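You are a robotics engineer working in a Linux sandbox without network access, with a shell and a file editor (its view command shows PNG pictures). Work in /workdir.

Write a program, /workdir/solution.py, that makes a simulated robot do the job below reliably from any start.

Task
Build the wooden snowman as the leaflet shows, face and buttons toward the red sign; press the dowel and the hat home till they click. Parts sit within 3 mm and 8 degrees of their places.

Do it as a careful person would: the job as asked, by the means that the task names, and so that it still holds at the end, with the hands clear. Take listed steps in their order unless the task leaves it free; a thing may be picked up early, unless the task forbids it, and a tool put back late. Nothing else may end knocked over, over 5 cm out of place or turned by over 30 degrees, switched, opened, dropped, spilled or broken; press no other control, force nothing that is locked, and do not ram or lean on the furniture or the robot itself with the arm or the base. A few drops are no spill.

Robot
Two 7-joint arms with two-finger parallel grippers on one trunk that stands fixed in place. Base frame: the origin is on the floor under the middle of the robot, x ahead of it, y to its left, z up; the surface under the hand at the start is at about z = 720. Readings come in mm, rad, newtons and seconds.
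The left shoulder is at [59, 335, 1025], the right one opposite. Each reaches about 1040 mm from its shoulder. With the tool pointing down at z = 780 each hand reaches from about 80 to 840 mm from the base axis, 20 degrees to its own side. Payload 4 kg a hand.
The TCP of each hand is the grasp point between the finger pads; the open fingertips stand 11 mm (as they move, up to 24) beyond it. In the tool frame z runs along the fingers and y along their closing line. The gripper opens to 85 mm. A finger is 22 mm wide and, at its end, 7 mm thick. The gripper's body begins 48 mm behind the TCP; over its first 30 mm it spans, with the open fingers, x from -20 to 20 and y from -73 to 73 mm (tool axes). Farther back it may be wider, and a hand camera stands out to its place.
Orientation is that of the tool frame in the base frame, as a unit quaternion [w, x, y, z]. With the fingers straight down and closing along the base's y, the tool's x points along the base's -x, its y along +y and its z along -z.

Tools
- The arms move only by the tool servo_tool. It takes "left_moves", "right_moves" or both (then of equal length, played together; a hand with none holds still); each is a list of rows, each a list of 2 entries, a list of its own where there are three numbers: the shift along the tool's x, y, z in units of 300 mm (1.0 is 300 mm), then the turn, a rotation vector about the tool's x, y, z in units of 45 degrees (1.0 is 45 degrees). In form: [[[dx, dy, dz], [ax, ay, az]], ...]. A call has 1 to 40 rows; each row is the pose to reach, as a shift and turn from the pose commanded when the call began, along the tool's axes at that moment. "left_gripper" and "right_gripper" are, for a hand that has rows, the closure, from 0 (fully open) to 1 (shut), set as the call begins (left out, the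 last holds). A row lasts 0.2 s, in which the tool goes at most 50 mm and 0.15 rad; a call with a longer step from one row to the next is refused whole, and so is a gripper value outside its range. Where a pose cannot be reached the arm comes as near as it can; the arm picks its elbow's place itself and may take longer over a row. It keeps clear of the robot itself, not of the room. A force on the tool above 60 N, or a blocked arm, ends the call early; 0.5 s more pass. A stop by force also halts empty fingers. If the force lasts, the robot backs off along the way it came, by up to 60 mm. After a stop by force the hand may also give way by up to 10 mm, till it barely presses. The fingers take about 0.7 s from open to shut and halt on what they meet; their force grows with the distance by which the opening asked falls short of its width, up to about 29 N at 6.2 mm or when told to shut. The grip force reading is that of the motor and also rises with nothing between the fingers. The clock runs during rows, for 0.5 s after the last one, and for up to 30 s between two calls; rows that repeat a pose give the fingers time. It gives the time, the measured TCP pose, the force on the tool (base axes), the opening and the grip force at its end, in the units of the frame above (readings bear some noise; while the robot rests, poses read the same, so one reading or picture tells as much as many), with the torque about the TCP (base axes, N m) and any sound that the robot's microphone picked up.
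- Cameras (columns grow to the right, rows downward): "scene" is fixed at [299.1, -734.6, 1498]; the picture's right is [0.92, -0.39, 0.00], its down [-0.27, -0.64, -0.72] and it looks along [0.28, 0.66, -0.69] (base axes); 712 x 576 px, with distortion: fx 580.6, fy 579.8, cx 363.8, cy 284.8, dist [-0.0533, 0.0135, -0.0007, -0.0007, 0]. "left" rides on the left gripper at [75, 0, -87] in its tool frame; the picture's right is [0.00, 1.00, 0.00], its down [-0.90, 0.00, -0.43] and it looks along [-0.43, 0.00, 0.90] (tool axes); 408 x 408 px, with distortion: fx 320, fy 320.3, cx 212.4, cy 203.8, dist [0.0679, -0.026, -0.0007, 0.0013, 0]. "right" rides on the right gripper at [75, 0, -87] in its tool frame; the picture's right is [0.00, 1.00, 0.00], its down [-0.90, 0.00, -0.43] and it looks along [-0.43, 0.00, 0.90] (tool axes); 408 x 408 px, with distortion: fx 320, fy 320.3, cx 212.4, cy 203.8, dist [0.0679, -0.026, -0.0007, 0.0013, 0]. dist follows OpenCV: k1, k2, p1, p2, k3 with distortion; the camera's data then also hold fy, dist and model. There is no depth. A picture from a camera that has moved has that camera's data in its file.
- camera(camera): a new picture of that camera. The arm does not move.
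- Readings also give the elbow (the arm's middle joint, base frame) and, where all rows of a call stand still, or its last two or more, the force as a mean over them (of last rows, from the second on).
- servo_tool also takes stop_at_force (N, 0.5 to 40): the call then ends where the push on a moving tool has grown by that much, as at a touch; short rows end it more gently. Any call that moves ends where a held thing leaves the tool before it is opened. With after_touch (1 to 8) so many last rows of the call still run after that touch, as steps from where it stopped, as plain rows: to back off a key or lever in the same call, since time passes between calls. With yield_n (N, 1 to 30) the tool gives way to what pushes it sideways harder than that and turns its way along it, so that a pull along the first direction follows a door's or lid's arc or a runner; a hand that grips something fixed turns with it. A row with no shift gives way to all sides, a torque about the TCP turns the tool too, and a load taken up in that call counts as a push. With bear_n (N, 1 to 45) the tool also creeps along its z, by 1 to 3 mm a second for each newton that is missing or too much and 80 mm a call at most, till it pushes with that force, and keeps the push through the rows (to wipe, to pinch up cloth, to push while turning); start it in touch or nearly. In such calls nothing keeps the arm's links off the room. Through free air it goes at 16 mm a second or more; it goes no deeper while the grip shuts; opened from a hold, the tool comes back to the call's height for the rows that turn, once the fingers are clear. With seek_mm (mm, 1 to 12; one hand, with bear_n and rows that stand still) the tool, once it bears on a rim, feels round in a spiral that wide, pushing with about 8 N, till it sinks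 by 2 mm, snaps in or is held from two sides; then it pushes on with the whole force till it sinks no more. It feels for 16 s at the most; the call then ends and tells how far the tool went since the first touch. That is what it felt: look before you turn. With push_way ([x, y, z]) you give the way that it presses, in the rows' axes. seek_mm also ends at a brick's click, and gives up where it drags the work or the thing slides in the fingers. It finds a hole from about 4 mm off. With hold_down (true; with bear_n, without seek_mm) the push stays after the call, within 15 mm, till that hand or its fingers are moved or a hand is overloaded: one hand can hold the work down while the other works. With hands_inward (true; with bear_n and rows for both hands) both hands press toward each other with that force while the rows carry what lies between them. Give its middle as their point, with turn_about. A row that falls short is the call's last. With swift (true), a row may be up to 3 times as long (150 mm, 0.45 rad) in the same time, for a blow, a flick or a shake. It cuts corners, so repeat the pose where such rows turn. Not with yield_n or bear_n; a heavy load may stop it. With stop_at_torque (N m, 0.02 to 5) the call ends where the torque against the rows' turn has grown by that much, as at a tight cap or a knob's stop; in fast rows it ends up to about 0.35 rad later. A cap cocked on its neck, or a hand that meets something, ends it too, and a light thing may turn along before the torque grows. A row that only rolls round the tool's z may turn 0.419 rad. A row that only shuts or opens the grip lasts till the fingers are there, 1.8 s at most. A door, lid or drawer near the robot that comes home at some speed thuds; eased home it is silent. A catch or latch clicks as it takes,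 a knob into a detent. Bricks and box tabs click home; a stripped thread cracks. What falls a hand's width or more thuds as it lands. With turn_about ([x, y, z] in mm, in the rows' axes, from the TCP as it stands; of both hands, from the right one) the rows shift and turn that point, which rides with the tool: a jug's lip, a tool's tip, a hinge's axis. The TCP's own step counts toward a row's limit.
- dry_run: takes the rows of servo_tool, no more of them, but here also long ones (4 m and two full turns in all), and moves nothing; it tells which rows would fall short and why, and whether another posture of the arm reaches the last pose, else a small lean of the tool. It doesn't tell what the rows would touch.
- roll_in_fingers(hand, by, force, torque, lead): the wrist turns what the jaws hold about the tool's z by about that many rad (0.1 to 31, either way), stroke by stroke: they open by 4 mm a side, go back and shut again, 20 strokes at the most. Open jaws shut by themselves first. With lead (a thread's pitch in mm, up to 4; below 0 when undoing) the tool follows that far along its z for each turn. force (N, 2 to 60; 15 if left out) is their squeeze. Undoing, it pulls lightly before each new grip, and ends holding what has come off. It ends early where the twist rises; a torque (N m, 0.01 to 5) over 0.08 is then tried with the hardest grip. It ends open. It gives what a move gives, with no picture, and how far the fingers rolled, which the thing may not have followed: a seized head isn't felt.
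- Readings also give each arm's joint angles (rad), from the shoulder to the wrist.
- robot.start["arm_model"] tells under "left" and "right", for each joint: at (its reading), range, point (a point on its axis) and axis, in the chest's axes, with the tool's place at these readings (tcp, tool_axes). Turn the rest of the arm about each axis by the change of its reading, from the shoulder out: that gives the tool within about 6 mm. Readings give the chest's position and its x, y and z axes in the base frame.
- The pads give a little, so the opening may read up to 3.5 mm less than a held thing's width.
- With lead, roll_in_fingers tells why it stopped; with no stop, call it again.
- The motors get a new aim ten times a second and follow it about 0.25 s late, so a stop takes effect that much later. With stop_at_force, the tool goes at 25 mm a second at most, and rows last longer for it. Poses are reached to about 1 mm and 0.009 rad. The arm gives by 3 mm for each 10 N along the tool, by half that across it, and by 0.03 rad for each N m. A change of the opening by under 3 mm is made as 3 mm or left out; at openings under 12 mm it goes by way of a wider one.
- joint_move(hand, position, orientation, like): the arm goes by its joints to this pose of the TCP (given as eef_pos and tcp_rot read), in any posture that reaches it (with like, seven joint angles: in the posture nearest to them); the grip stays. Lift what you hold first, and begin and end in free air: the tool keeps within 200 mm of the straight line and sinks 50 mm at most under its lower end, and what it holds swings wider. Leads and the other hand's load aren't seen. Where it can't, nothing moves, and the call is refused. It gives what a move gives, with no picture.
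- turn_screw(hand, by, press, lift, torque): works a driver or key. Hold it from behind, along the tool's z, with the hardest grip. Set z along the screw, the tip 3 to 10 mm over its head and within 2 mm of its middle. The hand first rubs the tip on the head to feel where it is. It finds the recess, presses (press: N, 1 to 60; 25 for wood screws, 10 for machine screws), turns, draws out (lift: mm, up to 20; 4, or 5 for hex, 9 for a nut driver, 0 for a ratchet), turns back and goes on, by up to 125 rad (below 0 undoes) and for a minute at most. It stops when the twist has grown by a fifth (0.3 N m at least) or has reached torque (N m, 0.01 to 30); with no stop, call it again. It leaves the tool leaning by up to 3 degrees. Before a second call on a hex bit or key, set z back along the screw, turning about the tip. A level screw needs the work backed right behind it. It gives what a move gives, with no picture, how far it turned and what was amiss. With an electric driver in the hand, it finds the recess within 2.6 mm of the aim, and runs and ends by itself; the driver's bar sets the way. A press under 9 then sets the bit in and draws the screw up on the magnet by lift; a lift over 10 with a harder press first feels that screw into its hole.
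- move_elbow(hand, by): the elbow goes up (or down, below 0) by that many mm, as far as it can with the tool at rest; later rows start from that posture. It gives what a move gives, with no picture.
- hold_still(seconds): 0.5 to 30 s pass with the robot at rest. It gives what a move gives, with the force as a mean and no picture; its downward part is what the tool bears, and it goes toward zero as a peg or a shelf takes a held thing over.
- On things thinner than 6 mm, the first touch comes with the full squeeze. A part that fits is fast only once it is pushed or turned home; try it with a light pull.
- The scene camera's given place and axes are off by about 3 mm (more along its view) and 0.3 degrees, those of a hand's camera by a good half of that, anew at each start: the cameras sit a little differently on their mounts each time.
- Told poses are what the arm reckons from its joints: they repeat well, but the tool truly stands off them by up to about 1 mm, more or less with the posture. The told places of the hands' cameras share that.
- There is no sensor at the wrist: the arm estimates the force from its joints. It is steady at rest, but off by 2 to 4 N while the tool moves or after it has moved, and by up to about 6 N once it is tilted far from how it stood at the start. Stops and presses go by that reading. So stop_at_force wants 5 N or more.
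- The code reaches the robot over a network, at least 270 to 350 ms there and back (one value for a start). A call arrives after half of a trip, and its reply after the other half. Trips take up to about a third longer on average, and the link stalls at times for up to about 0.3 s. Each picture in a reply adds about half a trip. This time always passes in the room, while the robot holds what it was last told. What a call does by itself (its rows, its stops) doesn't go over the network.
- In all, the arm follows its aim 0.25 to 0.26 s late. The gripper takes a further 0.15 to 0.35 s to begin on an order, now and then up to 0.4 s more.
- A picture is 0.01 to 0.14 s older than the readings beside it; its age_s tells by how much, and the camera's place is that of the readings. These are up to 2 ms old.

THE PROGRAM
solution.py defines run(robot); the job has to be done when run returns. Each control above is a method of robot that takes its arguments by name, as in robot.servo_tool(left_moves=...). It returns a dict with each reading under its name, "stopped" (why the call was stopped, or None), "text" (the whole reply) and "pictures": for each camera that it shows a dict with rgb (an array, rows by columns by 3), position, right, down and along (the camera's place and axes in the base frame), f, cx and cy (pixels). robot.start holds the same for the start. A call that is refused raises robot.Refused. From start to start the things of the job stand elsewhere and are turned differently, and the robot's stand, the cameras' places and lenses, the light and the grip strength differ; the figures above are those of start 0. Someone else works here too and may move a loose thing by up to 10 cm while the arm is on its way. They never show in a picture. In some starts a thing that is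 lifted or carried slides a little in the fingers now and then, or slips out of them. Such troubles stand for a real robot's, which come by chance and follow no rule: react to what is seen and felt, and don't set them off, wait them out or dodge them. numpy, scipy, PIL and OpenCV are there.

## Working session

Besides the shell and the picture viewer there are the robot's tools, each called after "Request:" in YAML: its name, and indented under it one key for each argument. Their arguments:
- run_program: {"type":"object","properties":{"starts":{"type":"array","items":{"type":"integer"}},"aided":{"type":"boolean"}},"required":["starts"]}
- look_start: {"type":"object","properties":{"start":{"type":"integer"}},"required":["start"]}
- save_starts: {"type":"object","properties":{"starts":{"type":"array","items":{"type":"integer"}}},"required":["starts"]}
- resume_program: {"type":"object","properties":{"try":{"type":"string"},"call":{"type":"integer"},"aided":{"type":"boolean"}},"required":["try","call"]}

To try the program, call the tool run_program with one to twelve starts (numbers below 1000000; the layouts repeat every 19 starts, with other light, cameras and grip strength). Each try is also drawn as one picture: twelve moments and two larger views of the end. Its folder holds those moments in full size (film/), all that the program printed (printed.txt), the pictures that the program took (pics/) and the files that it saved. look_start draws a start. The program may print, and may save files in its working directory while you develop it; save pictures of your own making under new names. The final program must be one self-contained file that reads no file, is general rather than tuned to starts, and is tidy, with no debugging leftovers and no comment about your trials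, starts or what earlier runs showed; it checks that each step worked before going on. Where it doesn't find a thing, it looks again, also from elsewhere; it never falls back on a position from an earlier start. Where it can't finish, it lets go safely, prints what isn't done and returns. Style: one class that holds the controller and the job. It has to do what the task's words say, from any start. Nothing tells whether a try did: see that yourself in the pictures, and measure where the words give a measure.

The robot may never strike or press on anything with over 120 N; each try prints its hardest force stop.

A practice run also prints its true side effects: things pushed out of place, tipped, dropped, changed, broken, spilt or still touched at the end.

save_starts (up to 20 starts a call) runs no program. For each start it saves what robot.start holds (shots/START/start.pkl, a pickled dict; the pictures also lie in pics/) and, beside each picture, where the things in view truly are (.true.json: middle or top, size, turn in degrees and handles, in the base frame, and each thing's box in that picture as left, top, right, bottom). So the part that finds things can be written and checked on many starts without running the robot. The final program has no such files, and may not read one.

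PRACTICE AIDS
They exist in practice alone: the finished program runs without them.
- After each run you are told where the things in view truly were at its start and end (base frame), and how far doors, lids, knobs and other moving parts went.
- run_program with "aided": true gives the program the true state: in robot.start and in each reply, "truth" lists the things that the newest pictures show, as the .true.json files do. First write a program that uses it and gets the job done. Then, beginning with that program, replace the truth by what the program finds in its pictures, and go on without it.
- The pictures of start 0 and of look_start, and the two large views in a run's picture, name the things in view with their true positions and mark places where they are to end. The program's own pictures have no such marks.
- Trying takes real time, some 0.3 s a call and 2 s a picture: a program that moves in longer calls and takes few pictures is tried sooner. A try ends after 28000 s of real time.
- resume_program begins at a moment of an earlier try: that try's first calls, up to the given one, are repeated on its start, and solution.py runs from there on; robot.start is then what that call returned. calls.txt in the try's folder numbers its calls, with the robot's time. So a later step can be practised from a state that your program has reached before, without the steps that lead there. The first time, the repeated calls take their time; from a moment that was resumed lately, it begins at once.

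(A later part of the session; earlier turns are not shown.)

View /workdir/v/a.png

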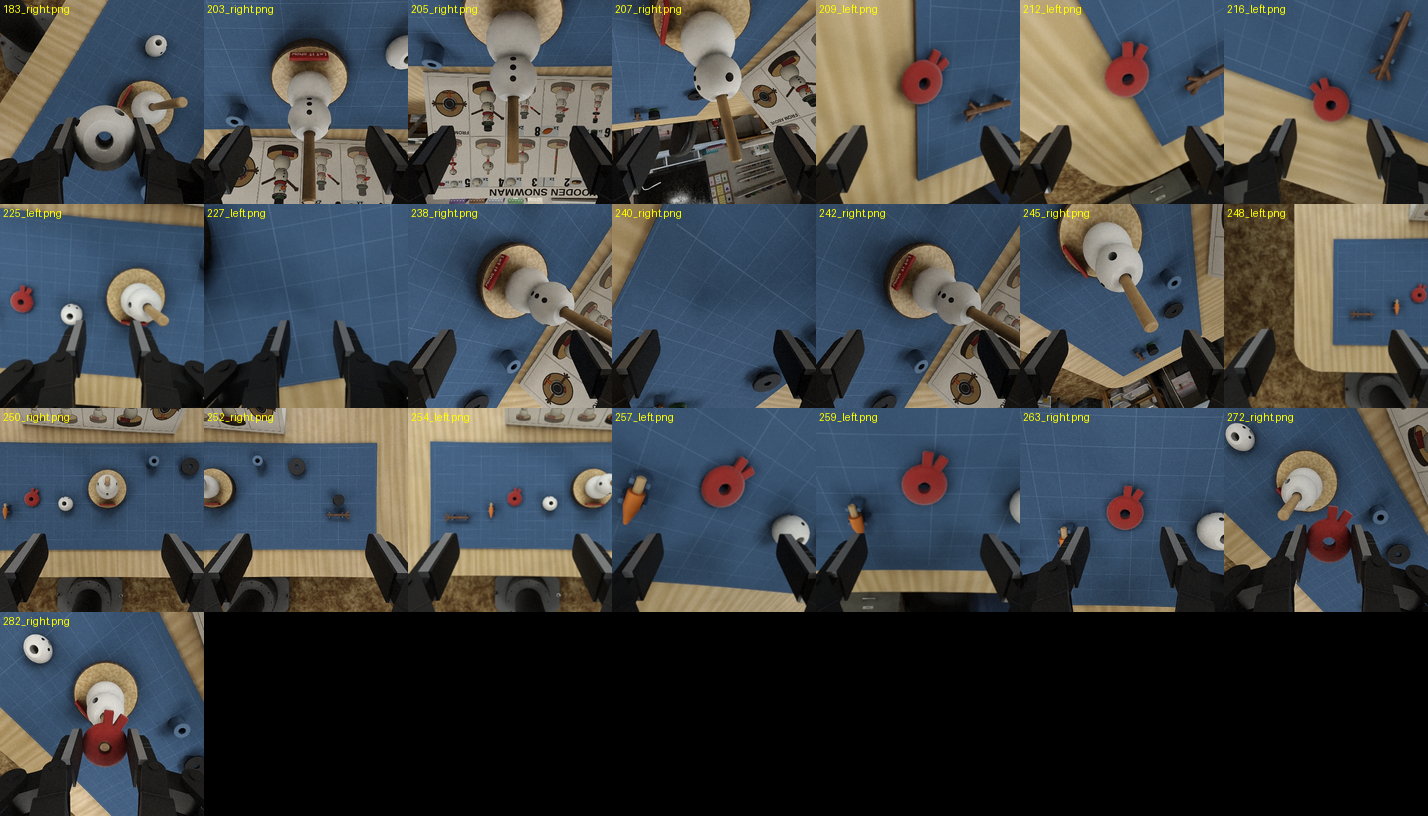

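View /workdir/v/b.png

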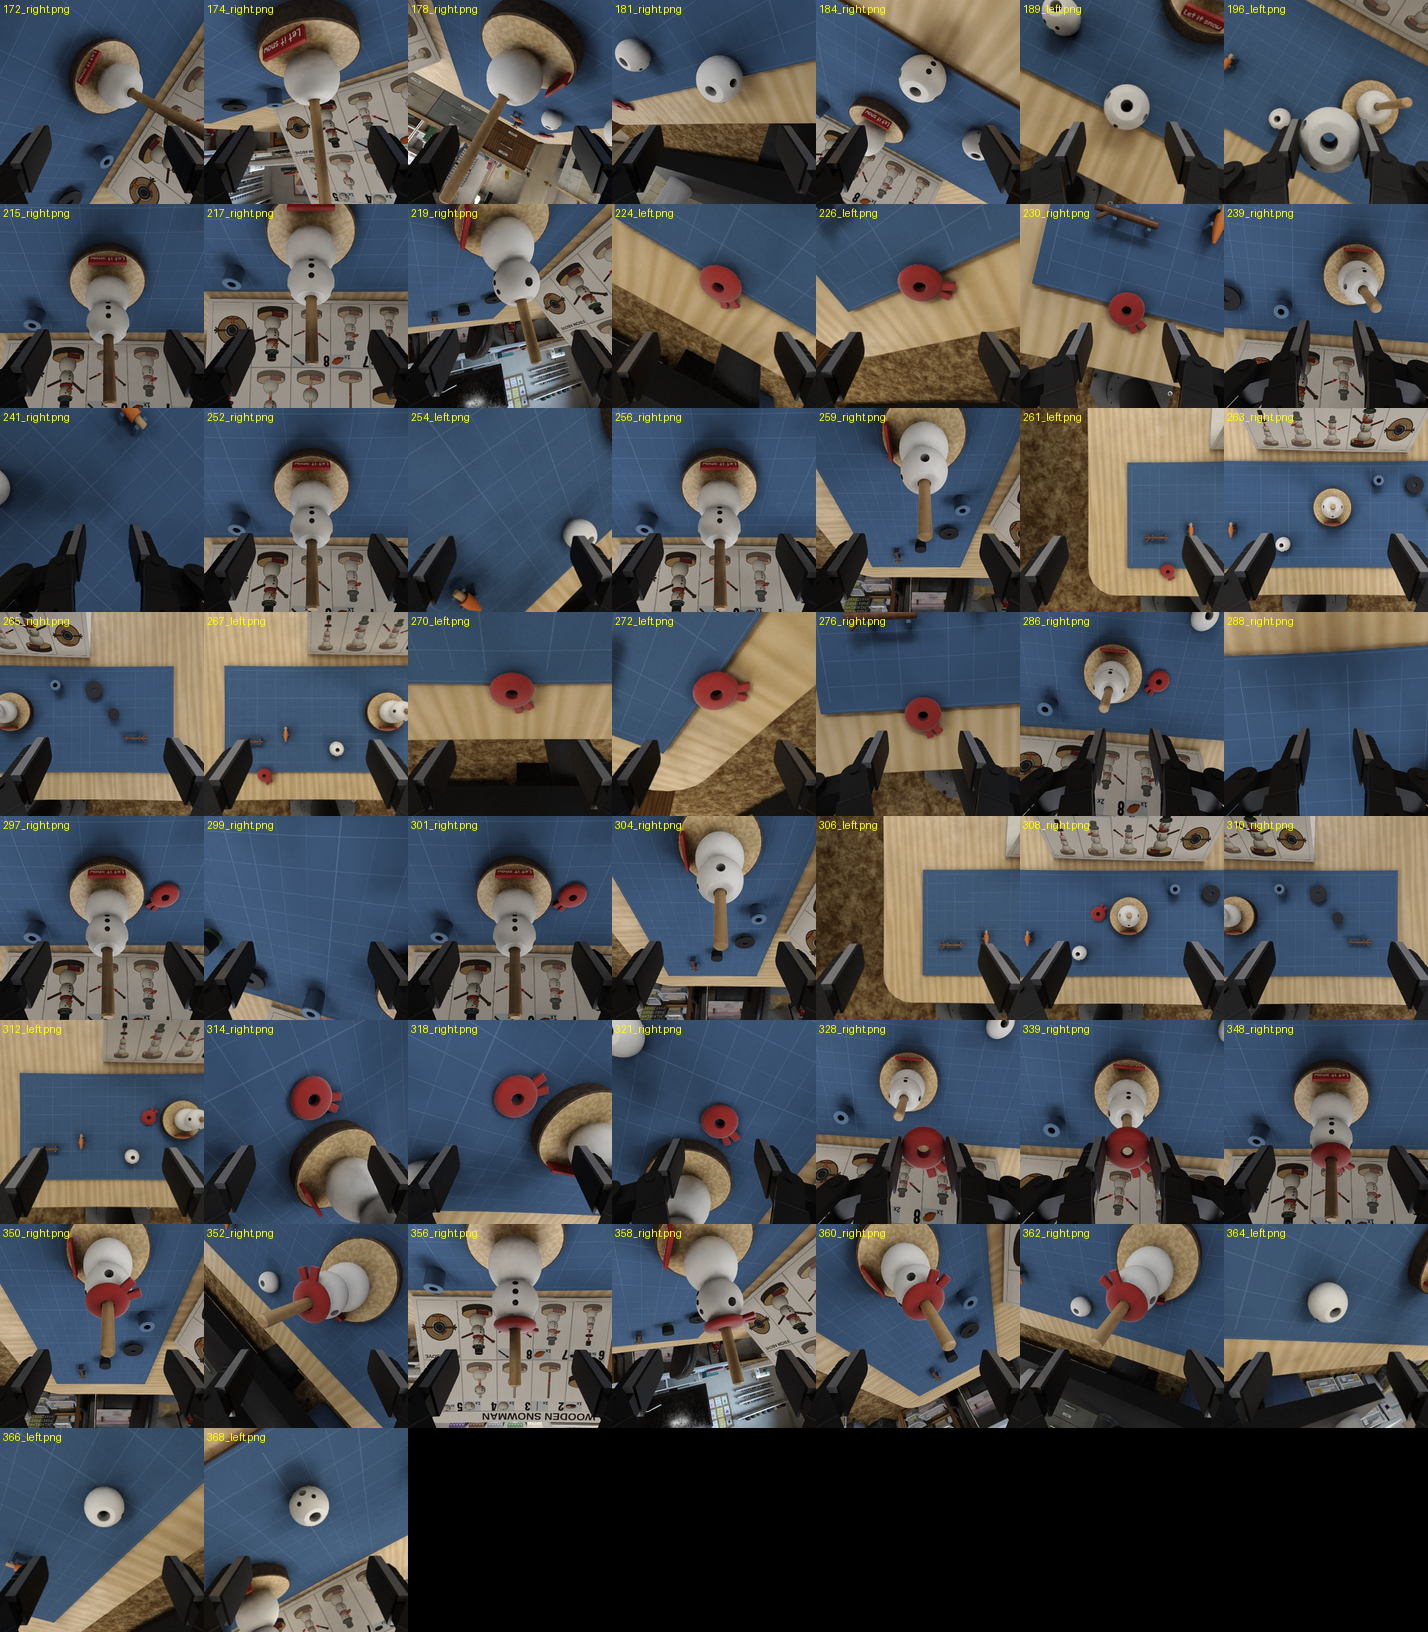

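View /workdir/v/c.png

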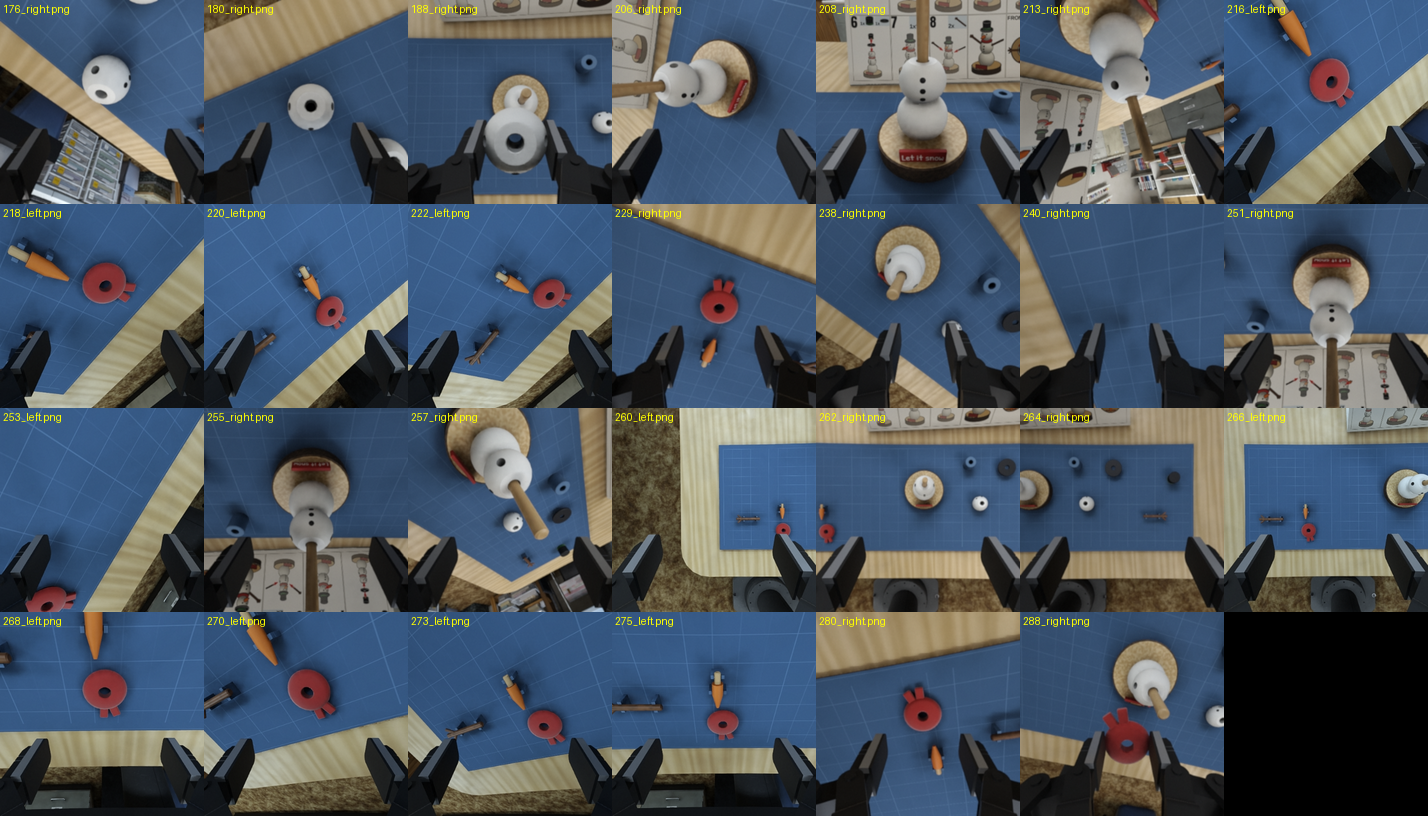

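```bash
cd /workdir; cat src/g_job.py
```

```text
    # ------------------------------------------------------------ planning

    def seat(self, name):
        """The pose in which the leaflet shows a part."""
        if name in PLUGGED:
            host, way, distance = PLUGGED[name]
            return self.where[host] @ along(way * distance, way, Z)
        return self.where['stand'] @ pose(Z * STACKED[name])

    def is_mounted(self, name, frame):
        """Whether a part at this pose is in the stand, on the dowel or in its socket, home or not."""
        if name in PLUGGED and PLUGGED[name][0] not in self.built or name != 'dowel' and 'dowel' not in self.built:
            return False
        offset = inverse(self.seat(name)) @ frame
        return norm(place(offset)[:2]) < 10 and abs(offset[2, 2]) > 0.9 and place(offset)[2] > -6 \
            and self.depth(name, frame) > 0

    def depth(self, name, frame):
        """How far a part's leading end is past the mouth."""
        return (place(frame) - self.mouth(name)) @ self.way_in(name) + PARTS[name].half

    def mouth(self, name):
        """Where a part's leading end meets what it goes onto or into."""
        host = HOSTS[name]
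        way, reach = (PLUGGED[name][1], PARTS[host].radius) if name in PLUGGED else (Z, PARTS[host].half)
        return place(self.where[host] @ pose(way * reach))

    def way_in(self, name):
        return -self.seat(name)[:3, 2]

    def way_out(self, name, frame):
        """The straight shift that takes a part from a pose into free air."""
        if not self.is_mounted(name, frame):
            return frame[:3, 2] * 45 if name == 'dowel' and frame[2, 2] > 0.9 else Z * 25
        return self.mouth(name) - self.way_in(name) * (PARTS[name].half + 10) - place(frame)

    def grasps(self, name, frame):
        """The tool poses, in a part's frame, that take it as deep as the fingertips may go, and their costs."""
        part, mounted = PARTS[name], self.is_mounted(name, frame)
        on_rest = self.on_rest(name, frame)
        up, height = Z, frame[2, 3] - (BOARD if on_rest or mounted and name in PLUGGED else underside(part, frame))
        if name == 'scarf':
            up, height = frame[:3, 2], math.inf if self.under_head(name) else part.half
        corners = box(pose(), 11, part.radius + 12, 0)
        tools, costs = [], []
        for hold, spare, cost in holds(name, on_rest, self.under_head(name)):
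            hold = turn(Z * bearing(frame[2]) * (name in PLUGGED)) @ hold
            at = frame @ hold
            if at[2, 2] < (0.1 if mounted else -0.35) and abs(at[2, 1]) < 0.5:
                room = height + ((carried(at, corners) - place(frame)) @ up).min() - min(2, 0.06 * height)
                short = max(0, -room / max(-at[:3, 2] @ up, 0.1))
                if short < spare:
                    tools.append(hold @ pose(-Z * (short + fingertip(self.jaws(name)[0]))))
                    costs.append(cost + 60 / (spare + 2 - short) + 100 * abs(at[2, 1]))
        return np.array(tools).reshape(-1, 4, 4), np.array(costs)

    def rate(self, hand, name, frame, tools):
        """The cost of each way to hold a part at a pose and on the way out of it; infinite where it can't be done."""
        costs, at = np.full(len(tools), np.inf), frame @ tools
        fair = (at[:, 2, 2] < 0.2) & (abs(at[:, 2, 1]) < 0.95)
        if fair.any():
            at = at[fair]
            out = Z if name in self.built else self.way_out(name, frame)
            goals = np.concatenate([at, moved(at, out), at @ pose(-Z * 50)])
            joints, room = postures(self.arms[hand], goals)
            gap = np.minimum(*(self.clearance(hand, joints, opening, (name, name + ' rest', 'other arm'))
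                               for opening in self.jaws(name)))
            each = np.where((room > 0.15) & (gap > 0.3), cramp(room) + 2 * np.maximum(10 - gap, 0), np.inf)
            costs[fair] = each.reshape(3, -1).max(0)
        return costs

    def jaws(self, name):
        """The opening at which a part is held, and the one with which the fingers come and go."""
        part = PARTS[name]
        if self.under_head(name):
            return TAILS_WIDTH, TAILS_WIDTH + 8
        return part.width, 2 * part.radius + min(16, 2.5 * part.radius)

    def seats(self, name, hand):
        """The poses on the snowman to which a hand could bring a part next, with their costs."""
        part, seat, frame = PARTS[name], self.seat(name), self.where[name]
        if name in PLUGGED:
            return [(seat @ turn(Z * roll * SIDE[hand] * (name == 'nose')), 60 - roll) for roll in (60, 52)]
        if part.round:
            return [(seat @ turn(Z * yaw), 0) for yaw in range(0, 360, 30)]
        off = abs(turn_of(inverse(seat) @ frame)[2]) if self.is_mounted(name, frame) and frame[2, 2] > 0 else 360
        yaws = [*range(-180, -30, 30), -30, -20, -10, 10, 20, *range(30, 180, 30)]
        return [(seat, 0)] + [(seat @ turn(Z * yaw), 100 + abs(yaw)) for yaw in yaws if abs(yaw) < off - 10]

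    def stopovers(self, name):
        """The poses on the board from which a part may be easier to bring to its seat, with their costs."""
        frame = self.where[name]
        ways = [] if name == 'dowel' and frame[2, 2] > 0.9 else [pose(axes=frame[:3, :3])]
        roll = turn(Z * bearing(frame[2]))
        if name in PLUGGED:
            ways = [along((0, 0, 0), X, Z) @ inverse(roll)]
        elif name != 'dowel':
            tipped = [turn(heading(bearing(frame[:3, 2]) + a) * 90) @ ways[0] for a in range(0, 360, 45)]
            ways += [pose()] + [way for way in tipped if way[2, 2] > frame[2, 2] + 0.7]
        for way in sorted(ways, key=lambda way: -way[2, 2]):
            for target in self.on_board(name, way):
                upright = 200 * way[2, 2] + 60 * way[2, 0]
                yield target, self.best_move(name, target @ roll, self.seats).cost if name in PLUGGED else -upright

    def on_board(self, name, attitude):
        """Poses of a part, tilted like this, at the two places in reach of both hands that lie most freely."""
        spots = np.array([(x, y, BOARD) for x in range(460, 620, 20) for y in range(-240, 241, 20)], float)
        room = np.minimum(self.gaps(spots + Z * 15), [2 * self.within_board(spot) for spot in spots])
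        way = pose(axes=attitude[:3, :3])
        return [pose(spots[side][room[side].argmax()] - Z * underside(PARTS[name], way)) @ turn(Z * yaw) @ way
                for side in (spots[:, 1] > 0, spots[:, 1] < 0) for yaw in range(0, 360, 60)]

    def best_move(self, name, frame, targets):
        """The best hand and grip that bring a part from a pose to one of its targets, and that target."""
        best = Record(cost=np.inf)
        tools, costs = self.grasps(name, frame)
        for earlier in self.tried if len(tools) else ():
            offsets = inverse(earlier) @ frame @ tools
            costs = costs + 25 * (norm(place(offsets)) + norm(turn_of(offsets)) < 25)
        for hand in HANDS:
            pick = costs + self.rate(hand, name, frame, tools)
            for target, cost in targets(name, hand):
                usable = np.flatnonzero(pick + cost < best.cost)
                totals = cost + pick[usable] + self.rate(hand, name, target, tools[usable])
                if totals.min(initial=np.inf) < best.cost:
                    grip = inverse(tools[usable[totals.argmin()]])
                    best = Record(cost=totals.min(), hand=hand, grip=grip, target=target)
        return best

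    def plan(self, name):
        """How to bring a part to its seat, or else to a stopover."""
        best = self.best_move(name, self.where[name], self.seats)
        if best.cost == np.inf and name not in self.built:
            stopovers = list(self.stopovers(name))
            best = self.best_move(name, self.where[name], lambda *_: stopovers)
        if best.cost == np.inf:
            raise RuntimeError(f'no hand can get at the {name}')
        return best

    # ------------------------------------------------------------ handling

    def take(self, name, hand, grip):
        """Takes hold of a part, after a last look that it is still there."""
        part, frame = PARTS[name], self.where[name]
        self.tried.append(frame @ inverse(grip))
        if not self.go(hand, self.tried[-1] @ pose(-Z * 50), self.jaws(name)[1]):
            raise RuntimeError(f'there is no free way to the {name}')
        view = self.unhidden(self.picture(hand), frame, (name,))
        spread = [2, 2, 0.2, 0, 0, 0 if part.round else 1]
        seen, share = recognised(self.model(name, frame), [frame], [view], spread, 20)
        self.trace(name, seen, share, 0, [view])
        sight = unit(place(frame) - place(view.camera))
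        across = np.cross(sight, np.cross(place(seen) - place(frame), sight))
        if share < 0.45 or norm(across) > 5:
            raise RuntimeError(f'the {name} is no longer where it was')
        seen = moved(frame, across * [0.5, 0.5, 0])
        at = seen @ inverse(grip)
        self.move(hand, at @ pose(-Z * 9), step=12)
        if self.push(hand, at, at[:3, 2], 3, step=5) > 4:
            self.draw_back(hand, name)
            raise RuntimeError(f'the fingers met something on their way to the {name}')
        self.grip(name, hand, seen)

    def grip(self, name, hand, frame):
        """Shuts the fingers on a part that lies between them."""
        width = self.jaws(name)[0]
        self.set_opening(hand, width - 1 if PARTS[name].soft else 0)
        if not -5 < self.opening(hand) - width < 2:
            self.draw_back(hand, name)
            raise RuntimeError(f'the fingers missed the {name}')
        grip = inverse(self.tool(hand)) @ frame
        self.held[hand] = Record(name=name, grip=moved(grip, -Y * grip[1, 3]), width=self.opening(hand),
                                 taken_at=self.tool(hand))
        del self.where[name]

    def let_go(self, hand):
        """Opens the fingers and draws them back."""
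        load, self.held[hand] = self.held[hand], None
        self.where[load.name] = self.tool(hand) @ load.grip
        self.draw_back(hand, load.name)

    def draw_back(self, hand, name):
        """Opens the fingers just wide enough for a part and takes them off it."""
        self.set_opening(hand, self.jaws(name)[1])
        self.move(hand, self.aim[hand] @ pose(-Z * 45), step=12)

    def see_load(self, hand, view):
        """Measures how the held part sits in the fingers, in a view from either hand; tells what share of it fits."""
        load, at = self.held[hand], self.tool(hand)
        frame = at @ load.grip
        part = PARTS[load.name]
        if part.soft:
            part = squashed(part, load.grip[1, :3], self.opening(hand))
        elif load.name in PLUGGED and self.is_mounted(load.name, frame):
            part = cut(part, self.depth(load.name, frame) + 2 - part.half, 99)
        axes = along(place(frame), Z - at[:3, 1] * at[2, 1], np.cross(at[:3, 1], Z))[:3, :3]
        spread = [2, 0, 2, 0, 3, 0] if view.hand != hand else [0, 0.6, 0, 0, 0, 2] if load.name in PLUGGED \
            else [0.6, 0.6, 2, 1, 2, 3]
        seen, share = fit(part, frame, [view], spread, axes)
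        if share < 0.7 and (load.name in STACKED or view.hand != hand):
            starts = [turned(frame, axes[:, 1] * angle, place(at) + axes[:, 2] * 10) for angle in range(-30, 31, 10)]
            fits = [fit(part, match(part, start, view, 30, level=False)[1], [view], [4, 1, 4, 2, 6, 2], axes)
                    for start in starts]
            slid = max(fits, key=lambda entry: entry[1])
            if slid[1] > max(0.55, share + 0.12) and (view.hand == hand or self.confirms(hand, part, slid[0])):
                seen, share = slid
        self.trace(load.name, seen, share, 0, [view], part)
        if share > 0.45:
            load.grip = inverse(at) @ seen
        return share

    def confirms(self, hand, part, frame):
        """Whether a hand's own camera shows the part that it holds at this pose."""
        return fit(part, frame, [self.picture(hand)], [0.7, 0.7, 0.7, 1.5, 1.5, 1.5], reaches=(4, 2.5, 1.5))[1] > 0.65

    def hover(self, hand, target, elsewhere):
        """Brings the held part near its target, to where the hand's camera sees past it to the mouth."""
        load = self.held[hand]
        part, mouth = PARTS[load.name], self.mouth(load.name)
        at = moved(target, self.way_out(load.name, target)) @ inverse(load.grip)
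        shifts = np.array(list(itertools.product(range(-60, 61, 12), range(-60, 61, 12), (0, 20, 40))))
        shifts = np.concatenate([shifts - at[:3, 2] * back for back in (0, 60, 120)])
        sights = (mouth - place(at) - shifts) @ at[:3, :3] - CAMERA_AT
        between = CAMERA_AT + sights[:, None] * np.linspace(0.3, 1, 24)[:, None]
        balls = gripper_balls(self.opening(hand))
        if load.name == 'scarf':
            balls = np.vstack([balls, [[*tail.mean(0), 10] for tail in solids_of(part, load.grip)[1:]]])
        gap = np.minimum(distance_from(part, load.grip, between),
                         (norm(between[..., None, :] - balls[:, :3]) - balls[:, 3]).min(-1) - 2)
        if load.name in PLUGGED:
            gap = np.minimum(gap, 6 + self.gaps(carried(at, between) + shifts[:, None], (HOSTS[load.name],)))
        off_centre = np.degrees(np.arccos(unit(sights) @ CAMERA_WAY))
        usable = (gap.min(-1) > 9) & (off_centre < 26)
        if elsewhere:
            usable &= norm(place(at) + shifts - place(self.aim[hand])) > 30
        end_on = (unit(sights) @ at[2, :3] < -0.91) & (HOSTS[load.name] == 'dowel')
        costs = np.where(usable, norm(shifts) + off_centre + 60 * end_on, np.inf)
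        choices = [(moved(at, shifts[i]), costs[i]) for i in np.argsort(costs)[:120] if usable[i]]
        if not self.go_to_best(hand, choices, margin=5):
            raise RuntimeError(f'there is no free way to the snowman with the {load.name}')

    def see_host(self, host, view, least):
        """Measures the stand and a part on it in a view; tells whether at least this share of that part fitted."""
        for name in dict.fromkeys(('stand', host)):
            frame = self.where[name]
            model = DOWEL_TOP if name == 'dowel' else self.model(name, frame)
            top = frame @ pose(Z * model.half)
            spread = [2, 2, 0.3, 1, 1, 3] if model.colour == 'white' else [2, 2, 0.3, 0, 0, 0]
            seen, share = recognised(model, [frame], [self.unhidden(view, top, (name,))], spread, 12)
            self.trace(name, seen, share, 0, [view], model)
            if share < least and name == host:
                return False
            if name == 'dowel':
                foot = place(self.seat(name) @ pose(-Z * model.half))
                way = unit(place(seen @ pose(Z * model.half)) - foot)
                self.where[name] = along(foot + way * model.half, way)
            elif name == host and name != 'stand':
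                self.where[name] = seen
            elif share > 0.6:
                self.set_stand(seen)
< truncated lines 262-299 >
                if tight:
                    self.push(hand, moved(home, way * 2), way, 16)
                else:
                    self.move(hand, moved(home, -way * min(7, (place(home) - place(entry)) @ way - 16)), step=6)
                    self.push(hand, home, way, 3, step=4)
                self.trace_push(name, -self.depth(name, self.tool(hand) @ load.grip))
                if self.depth(name, self.tool(hand) @ load.grip) > 7:
                    return
            self.move(hand, entry, step=6)
        raise RuntimeError(f'the {name} does not go in')

    def watch(self, hand):
        """Measures the held part and its host with the other hand's camera, from the side."""
        load = self.held[hand]
        host, way = HOSTS[load.name], self.way_in(load.name)
        best_rise = 25 if load.name == 'nose' else 5
        eyes = [(heading(bearing(way) + side * aside, rise), 1.5 * abs(aside - 95) + abs(rise - best_rise))
                for side in (1, -1) for aside in range(65, 126, 10) for rise in (5, 15, 25, 35, 45)]
        view = self.look(self.mouth(load.name), eyes, 140, [OTHER[hand]], (host,))
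        view = covered(view, [carried(self.tool(hand), solid) for solid in finger_solids(self.opening(hand))], 4)
        if self.see_load(hand, self.unhidden(view, self.tool(hand) @ load.grip, ())) <= 0.45:
            raise RuntimeError(f'cannot see how the {load.name} sits in the fingers')
        frame, sides = self.where[host], self.model(host, self.where[host])
        view = self.unhidden(covered(view, solids_of(PARTS[load.name], self.tool(hand) @ load.grip), 4), frame, (host,))
        axes = along(place(frame), Z, way)[:3, :3]
        seen, share = max((fit(sides, moved(frame, axes[:, 0] * shift), [view], [3, 0, 2, 0, 1, 0], axes)
                           for shift in (0, -4, 4)), key=lambda entry: entry[1])
        self.trace(host, seen, share, 0, [view], sides)
        if share < 0.5:
            raise RuntimeError(f'the {host} is not where it was')
        level = Z * (frame[2, 3] - seen[2, 3])
        self.where[host] = moved(seen, level)
        load.grip = inverse(self.tool(hand)) @ moved(self.tool(hand) @ load.grip, level)

    def plug(self, hand):
        """Plugs the held part into its socket and lets it go, while the other hand holds the snowman down."""
        load, other = self.held[hand], OTHER[hand]
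        name = load.name
        full = self.depth(name, self.seat(name))

        def at(depth, up=0, aside=0):
            return self.seat(name) @ pose((up, aside, full - depth)) @ inverse(load.grip)

        def reached():
            return self.depth(name, self.tool(hand) @ load.grip)

        def advance(goal, limit):
            self.push(hand, goal, self.way_in(name), limit, place(load.grip @ pose(-Z * PARTS[name].half)))
            self.trace_push(name, -reached())
        if not self.is_mounted(name, self.tool(hand) @ load.grip):
            self.sight(hand)
            if not self.go(hand, at(-12)):
                raise RuntimeError(f'there is no free way to the snowman with the {name}')
        with contextlib.suppress(LookupError):
            self.watch(hand)
        self.prodded.add(name)
        with contextlib.ExitStack() as helping:
            with contextlib.suppress(LookupError):
                helping.enter_context(self.pressing('crown', 10, [other], [at(reached()), at(full)]))
            for offset in ((0, 0), (0, 1.3), (0, -1.3), (1.1, 0), (-1.1, 0)):
                if reached() < 7.5 or not self.is_mounted(name, self.tool(hand) @ load.grip):
                    self.move(hand, at(-6, *offset), step=6)
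                    advance(at(6.5, *offset), 4)
                if reached() >= 5:
                    advance(at(full + 1, *offset), 4)
                if reached() >= 7.5:
                    return self.let_go(hand)
            self.move(hand, at(-12), step=6)
        raise RuntimeError(f'the {name} does not go in')

    def pinch(self):
        """Presses the nose home by pinching it and the head, which leaves the loose stand where it is."""
        way = self.way_in('nose')
        back = place(self.where['head']) + way * PARTS['head'].radius
        span, now = ((back - place(frame)) @ way + PARTS['nose'].half
                     for frame in (self.seat('nose'), self.where['nose']))
        middle = back - way * now / 2
        tilts = (72, 69) if self.built & set(TWIGS) else (85, 80, 90)
        choices = [(tool(middle - Z * (90 - tilt) / 8, bearing(way) + side * 90, tilt, roll) @ pose(-Z * 69),
                    abs(tilt - tilts[0]) + 20 * (roll == 0)) for side in (1, -1) for tilt in tilts for roll in (180, 0)]
        hand = self.nearest_to(middle, choices, FULL_OPENING, 5)
        self.park(OTHER[hand])
        start = self.aim[hand]
        self.move(hand, start @ pose(Z * 60), step=10)
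        self.set_opening(hand, span - 5)
        self.trace_push('nose', self.opening(hand))
        if span - 3 < self.opening(hand) < span + 0.8:
            self.home.add('nose')
        self.set_opening(hand, FULL_OPENING)
        self.move(hand, start, step=12)
        self.where['nose'] = self.seat('nose')

    def press_twigs(self):
        """Presses both twigs home at once, each hand bearing the other one's push."""
        twigs, end = dict(zip(HANDS, TWIGS)), pose(Z * PARTS['left twig'].half)
        for hand, name in twigs.items():
            at = tool(place(self.where[name] @ end), bearing(self.way_in(name)), 90 - ARM_ELEVATION, 180)
            self.nearest_to(place(at), [(at @ pose(-Z * (fingertip(0) + 15)), 0)], 0, 5, [hand])

        def advance(shifts):
            rows = [[[0, 0, shift / 300], [0, 0, 0]] for shift in shifts]
            self.note(self.robot.servo_tool(left_moves=rows, right_moves=rows))
            self.aim = {hand: self.tool(hand) for hand in HANDS}
        advance([5, 10, *range(12, 27), 26, 26])
        short = sum((place(self.seat(name) @ end) - place(self.tool(hand) @ pose(Z * fingertip(0)))) @ self.way_in(name)
                    for hand, name in twigs.items())
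        self.trace_push('twigs', short)
        if -4.5 < short < 0.8:
            self.home.update(TWIGS)
        advance([*range(-1, -15, -2), -20, -35, -50, -50])

    def spin(self, hand, target):
        """Turns the held part on the dowel, as far toward the target as the arm can."""
        lift = Z * (0 if 'crown' in self.built else 1.5)
        start = moved(self.aim[hand], lift)
        frame = self.tool(hand) @ self.held[hand].grip
        angle = wrapped(bearing(target[:3, 0]) - bearing(frame[:3, 0]))
        path = [turned(start, Z * a, place(frame)) for a in np.linspace(0, angle, 2 + int(abs(angle) / 4))]
        while len(path) > 1 and followed(self.arms[hand], self.joints(hand), path) is None:
            path.pop()
        self.servo(hand, path + [moved(path[-1], -lift)] * 2)

    def set_down(self, hand, targets):
        """Stands the held part on the board, at the handiest of some poses."""
        load = self.held[hand]
        if not self.go_to_best(hand, [(moved(at @ inverse(load.grip), Z * 25), 0) for at in targets], margin=0):
            raise LookupError('there is no free way to a free place on the board')
        target = moved(self.aim[hand] @ load.grip, -Z * 25)
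        self.see_load(hand, self.picture(hand))
        self.push(hand, target @ inverse(load.grip), -Z, 3, step=6)

    def carry(self, name):
        """Takes a part and brings it to its seat, or else to a place from which that is easier."""
        for other in [other for other in STEPS if other not in (name, *self.built) and other in self.where]:
            if distance_from(PARTS[other], self.where[other], place(self.where[name])) < PARTS[name].girth + 25:
                self.inspect(other)
        plan = self.plan(name)
        hand, frame = plan.hand, self.where[name]
        self.trace_plan(name, plan)
        self.park(OTHER[hand])
        self.take(name, hand, plan.grip)
        if not self.is_mounted(name, plan.target):
            self.move(hand, moved(self.aim[hand], self.way_out(name, frame)), step=10)
            self.set_down(hand, [plan.target])
        elif name in PLUGGED:
            if not self.is_mounted(name, frame):
                self.move(hand, moved(self.aim[hand], self.way_out(name, frame)), step=10)
            self.held[hand].grip = self.held[hand].grip @ inverse(plan.target) @ self.seat(name)
            return self.plug(hand)
        elif self.is_mounted(name, frame) and frame[2, 2] * plan.target[2, 2] > 0.9:
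            self.home.discard('nose')
            self.spin(hand, plan.target)
        else:
            self.move(hand, moved(self.aim[hand], self.way_out(name, frame)), step=10)
            self.insert(hand, plan.target)
        self.let_go(hand)

    @contextlib.contextmanager
    def pressing(self, name, limit, hands=HANDS, others=()):
        """Presses on top of a part with the tips of the shut fingers, clear of these poses of the other hand.

        A part that is pressed for its own sake is also brought onto the stand's axis."""
        top = pose(Z * PARTS[name].half)
        end, home = place(self.where[name] @ top), place(self.seat(name) @ top)
        own, wide = gripper_balls(0), gripper_balls(25)
        choices = []
        for azimuth, tilt in itertools.product(range(0, 360, 15), (0, 10, 20, 30, 45, 60)):
            at = tool(end, azimuth, tilt, 180) @ pose((11 if tilt else 0, 0, -fingertip(0)))
            gap = min([50] + [(norm(carried(at, own[:, :3])[:, None] - carried(other, wide[:, :3]))
                               - own[:, 3:] - wide[:, 3]).min() for other in others])
            if gap > 12:
                choices.append((moved(at, Z * 12), tilt + 4 * max(0, 28 - gap)))
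        hand = self.nearest_to(end, choices, 0, 3, hands)
        at = moved(self.aim[hand], -Z * 12)
        tip = place(inverse(at) @ pose(end))
        self.push(hand, moved(at, -Z * 1.5), -Z, 1.5, tip, step=4)
        shift = np.zeros(3) if others else home - end
        self.push(hand, moved(at, shift - Z * 3), -Z, limit, tip, stay=True)
        self.trace_push(name, place(self.tool(hand))[2] - place(at)[2] + 3)
        self.where[name] = moved(self.where[name], shift)
        try:
            yield
        finally:
            self.move(hand, self.slack[hand], step=8)
            self.move(hand, moved(self.aim[hand], Z * 25), step=8)

    def press(self, name):
        """Presses a part home."""
        with self.pressing(name, 48 if name in PRESSED and name not in self.home else 10):
            pass

    # ------------------------------------------------------------ the job

    def amend(self, name):
        """Does the next thing that a part needs as it was last seen; tells whether it needed anything."""
        frame = self.where[name]
        offset = inverse(self.seat(name)) @ frame
        proud, aside, twist = place(offset)[2], norm(place(offset)[:2]), abs(turn_of(offset)[2])
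        loose = not self.is_mounted(name, frame) or offset[2, 2] < 0 or name in TWIGS and (proud > 6 or twist > 20)
        if loose and name in self.prodded:
            self.prodded.remove(name)
            self.do_step(HOSTS[name])
        elif loose:
            self.home.discard(name)
            self.carry(name)
        elif name == 'nose' and (name not in self.home or proud > (3.5 if self.handled[-1] == name else 1.6)):
            self.pinch()
        elif name == TWIGS[-1] and not self.home.issuperset(TWIGS):
            self.press_twigs()
        elif name in PRESSED and name not in self.home or name == 'crown' and aside > 2:
            self.press(name)
        elif name in STACKED and name not in (*PRESSED, *self.built) and proud > 2:
            self.press(name)
        elif name in FACING and twist > LEEWAY[name] + 2 * self.under_head(name):
            self.carry(name)
        else:
            return False
        self.handled.append(name)
        return True

    def free_hands(self):
        """Puts down whatever the hands hold."""
        for hand, load in self.held.items():
            if load and not self.is_mounted(load.name, self.tool(hand) @ load.grip):
                try:
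                    self.set_down(hand, self.on_board(load.name, load.taken_at @ load.grip))
                except LookupError:
                    drop = underside(PARTS[load.name], self.tool(hand) @ load.grip) - TABLE
                    self.push(hand, moved(self.aim[hand], -Z * drop), -Z, 3, step=6)
            if load:
                self.let_go(hand)

    @contextlib.contextmanager
    def attempt(self, what):
        """Reports whatever goes wrong inside instead of passing it on."""
        try:
            yield
        except Exception as trouble:
            print(f'{what}: {trouble}')

    def do_step(self, name):
        """Works on one step of the leaflet until its part is seen to be right; tells whether it is."""
        self.tried.clear()
        for again in range(TRIES):
            with self.attempt(name):
                self.free_hands()
                if again:
                    self.find_stand()
                self.locate(name)
                if not self.amend(name):
                    self.built.add(name)
                    return True
        return False

    def prepare(self):
        """Finds the things and gets to know the cameras; tells whether it could."""
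        for _ in range(4):
            with self.attempt('first look'):
                self.where.clear()
                self.survey(['stand'])
                for hand in HANDS:
                    if hand not in self.calibrated:
                        self.calibrate(hand)
                return True
        return False

    def review(self, names):
        """Looks built parts over and rights them, till a round needs no handling; tells which stay wrong."""
        for _ in range(3):
            handled, wrong = len(self.handled), []
            for name in names:
                self.built -= {name} & set(PLUGGED)
                if not self.do_step(name):
                    wrong.append(name)
            if len(self.handled) == handled:
                break
        return wrong

    def follow_leaflet(self):
        """Takes the steps in their order, and tells which are not done."""
        for number, name in enumerate(STEPS):
            if name == 'head':
                self.review(FACING[:-1])
            if not self.do_step(name):
                return STEPS[number:]
        return self.review((*FACING, 'crown', *PLUGGED))

    def build(self):
        """Does the job, clears the hands away and tells how it went."""
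        undone = self.follow_leaflet() if self.prepare() else STEPS
        with self.attempt('letting go'):
            self.free_hands()
        for hand in HANDS:
            with self.attempt(f'{hand} hand'):
                self.park(hand)
        print('Not done: ' + ', '.join(undone) if undone else 'The snowman is built.')
```

```bash
cd /workdir; sed -n 258,302p src/g_job.py; grep -n "def scarf" -A28 src/b_parts.py; grep -n "def holds" -A50 src/b_parts.py; grep -n "def squashed" -A16 src/*.py
```

```text
            elif name == host and name != 'stand':
                self.where[name] = seen
            elif share > 0.6:
                self.set_stand(seen)
        return True

    def sight(self, hand, attitude=pose()):
        """Measures the held part and what it goes onto or into; if need be from elsewhere, or after a search."""
        load = self.held[hand]
        for attempt, least in enumerate((0.78, 0.72, 0.66, 0.6)):
            if attempt == 2:
                self.go(hand, moved(load.taken_at, Z * 120))
                self.find_stand()
            self.hover(hand, self.seat(load.name) @ attitude, attempt % 2)
            view = self.picture(hand)
            if self.see_load(hand, view) <= 0.45 and load.name in STACKED:
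                raise RuntimeError(f'cannot see how the {load.name} sits in the fingers')
            view = covered(view, solids_of(PARTS[load.name], view.tool @ load.grip), 4)
            if self.see_host(HOSTS[load.name], view, least):
                return
        raise RuntimeError(f'cannot see the {HOSTS[load.name]}')

    def insert(self, hand, target):
        """Brings the held part onto the dowel or into the stand, trying around the place seen if it meets the rim."""
        load = self.held[hand]
        name, attitude = load.name, inverse(self.seat(load.name)) @ target
        tight = name in PRESSED
        for ahead, aside in ((0, 0), (1.3, 0), (-1.3, 0), (0, 1.3), (0, -1.3), (2.6, 0), (-2.6, 0), (0, 0)):
            self.sight(hand, attitude)
            target, way = self.seat(name) @ attitude, self.way_in(name)
            home = target @ inverse(load.grip)
            across = home[:3, 1]
            entry = moved(home, self.way_out(name, target) + aside * across + ahead * np.cross(across, way))
            lead = place(inverse(home) @ moved(target, way * PARTS[name].half))
            self.move(hand, moved(entry, -way * 3), step=12)
            self.push(hand, moved(entry, way * 16), way, 8 if tight else 4, lead)
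            if PARTS[name].soft and (self.see_load(hand, self.picture(hand)) < 0.6
                                     or (self.tool(hand) @ load.grip)[2, 2] < 0.97):
                self.move(hand, moved(entry, -way * 15), step=6)
                raise RuntimeError(f'the {name} has tipped in the fingers')
            self.trace_push(name, 6 - self.depth(name, self.tool(hand) @ load.grip))
            if self.depth(name, self.tool(hand) @ load.grip) > 3:
                if tight:
                    self.push(hand, moved(home, way * 2), way, 16)
                else:
60:def scarf():
61-    ring = lathe(*[(4 * math.sin(a), 16 + 4 * math.cos(a)) for a in np.linspace(-1.5, 1.5, 11)])
62-    tails = [box(turn(Z * (TAILS + a)) @ pose(X * 22), 8, 3.5, 2) for a in (13, -13)]
63-    return shape('red', 20, 4, [ring] + tails, bore(4, 5.5), soft=True, width=36.5)
64-
65-
66-def cut(part, low, high):
67-    """The stretch of a part that shows between two places on its axis."""
68-    solids = [np.clip(solid, (-math.inf, -math.inf, low), (math.inf, math.inf, high)) for solid in part.solids]
69-    return Record(**{**vars(part), 'solids': solids, 'shown': (low + 0.1, high - 0.1)})
70-
71-
72-def squashed(part, way, width):
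73-    """A soft part as it looks when it is squeezed to a width along a direction of its own."""
74-    squeeze = pose(axes=np.eye(3) + (width / (2 * part.radius) - 1) * np.outer(way, way))
75-    return Record(**{**vars(part), 'solids': [carried(squeeze, solid) for solid in part.solids],
76-                     'marks': [Record(frame=squeeze @ spot.frame, radius=spot.radius) for spot in part.marks]})
77-
78-
79-PARTS = {
80-    'stand': shape('wood', 52, 10, [lathe((10, 50.5))], [mark(Z * 10, Z, 5.2)]),
81-    'sign': shape('red', 7, 7, [box(pose(), 1.5, 24, 7)], girth=24),
82-    'dowel': shape('wood', 4.85, 78, [rod(4.85, -78, 78, 1)], round=True, reversible=True),
83-    'large ball': ball(28, 23, []),
84-    'buttoned ball': ball(23, 19, [(90, ARM_ELEVATION, 3.7), (-90, ARM_ELEVATION, 3.7),
85-                                   (0, 24, 2.5), (0, 0, 2.5), (0, -24, 2.5)]),
86-    'scarf': scarf(),
87-    'head': ball(19, 16, [(0, 0, 3.5), (24, 25, 2.0), (-24, 25, 2.0), (37, -20, 1.3), (-37, -20, 1.3),
88-                          (19, -32, 1.3), (-19, -32, 1.3), (0, -35, 1.3)]),
168:def holds(name, on_rest, under_head):
169-    """The ways to take a part: (pose of the fingertips' middle in its frame, how far short of it they may stay, cost).
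170-
171-    A plugged part is taken with a corner of the fingertips between the posts of its rest. The nose shoots out of
172-    a grip on its cone, so it goes into the head only from the board, where the pads can lie flat on its thick end.
173-    Under the head the scarf is taken by its tails."""
174-    def by_corner(at, below, tilt, roll, azimuth=0):
175-        return along((-below, 0, at), X, -Z) @ tool((0, 0, 0), azimuth, tilt, roll) @ pose(X * (11 if roll else -11))
176-    if name == 'nose':
177-        flat = [] if on_rest else [(by_corner(19.5, 4.5, tilt, 0), 1.5, 5 - tilt) for tilt in (0, 5)]
178-        return flat + [(by_corner(-6, 4.5, 45, roll, azimuth), 1.5, 20) for roll in (0, 180) for azimuth in (0, 180)]
179-    if name in TWIGS:
180-        return [(by_corner(6.3 - 3.5 * math.tan(math.radians(tilt)), 3.5, tilt, 180), 2.5, abs(tilt - 62))
181-                for tilt in (57, 62, 66)] + [(by_corner(4, 3.5, 0, roll), 2.5, 20) for roll in (0, 180)]
182-    if under_head:
183-        return [(tool(heading(TAILS) * 22.5 - Z * 2.5, TAILS + 180, tilt, roll) @ pose(X * (-11 if roll else 11)), 1,
184-                 abs(tilt - 10) + roll / 10) for tilt in (0, 5, 10, 17) for roll in (0, 180)]
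185-    azimuths, aside = range(0, 360, 15), 5 if name in ('scarf', 'brim') else 0
186-    ways = [(0, tilt, 10) for tilt in range(0, 181, 15)]
187-    if name == 'scarf':
188-        azimuths = [TAILS + a + b for a in (0, 180) for b in range(-30, 31, 10)]
189-        ways = [(0, tilt, 10) for tilt in (0, 5, 10, 15)]
190-    elif name == 'dowel':
191-        ways = [(66, tilt, 10) for tilt in (0, 15, 30)] + [(-20, 60, 16), (-20, 75, 13), (-20, 90, 10)]
192-    return [(tool(Z * at, azimuth, tilt, roll) @ pose((np.sign(tilt) * (aside if roll else -aside), 0, 12)), spare,
193-             0.3 * min(tilt, 180 - tilt) + 10 * (roll == 0))
194-            for azimuth in azimuths for at, tilt, spare in ways for roll in (180, 0)]
src/b_parts.py:72:def squashed(part, way, width):
src/b_parts.py-73-    """A soft part as it looks when it is squeezed to a width along a direction of its own."""
src/b_parts.py-74-    squeeze = pose(axes=np.eye(3) + (width / (2 * part.radius) - 1) * np.outer(way, way))
src/b_parts.py-75-    return Record(**{**vars(part), 'solids': [carried(squeeze, solid) for solid in part.solids],
src/b_parts.py-76-                     'marks': [Record(frame=squeeze @ spot.frame, radius=spot.radius) for spot in part.marks]})
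src/b_parts.py-77-
src/b_parts.py-78-
src/b_parts.py-79-PARTS = {
src/b_parts.py-80-    'stand': shape('wood', 52, 10, [lathe((10, 50.5))], [mark(Z * 10, Z, 5.2)]),
src/b_parts.py-81-    'sign': shape('red', 7, 7, [box(pose(), 1.5, 24, 7)], girth=24),
src/b_parts.py-82-    'dowel': shape('wood', 4.85, 78, [rod(4.85, -78, 78, 1)], round=True, reversible=True),
src/b_parts.py-83-    'large ball': ball(28, 23, []),
src/b_parts.py-84-    'buttoned ball': ball(23, 19, [(90, ARM_ELEVATION, 3.7), (-90, ARM_ELEVATION, 3.7),
src/b_parts.py-85-                                   (0, 24, 2.5), (0, 0, 2.5), (0, -24, 2.5)]),
src/b_parts.py-86-    'scarf': scarf(),
src/b_parts.py-87-    'head': ball(19, 16, [(0, 0, 3.5), (24, 25, 2.0), (-24, 25, 2.0), (37, -20, 1.3), (-37, -20, 1.3),
src/b_parts.py-88-                          (19, -32, 1.3), (-19, -32, 1.3), (0, -35, 1.3)]),
```

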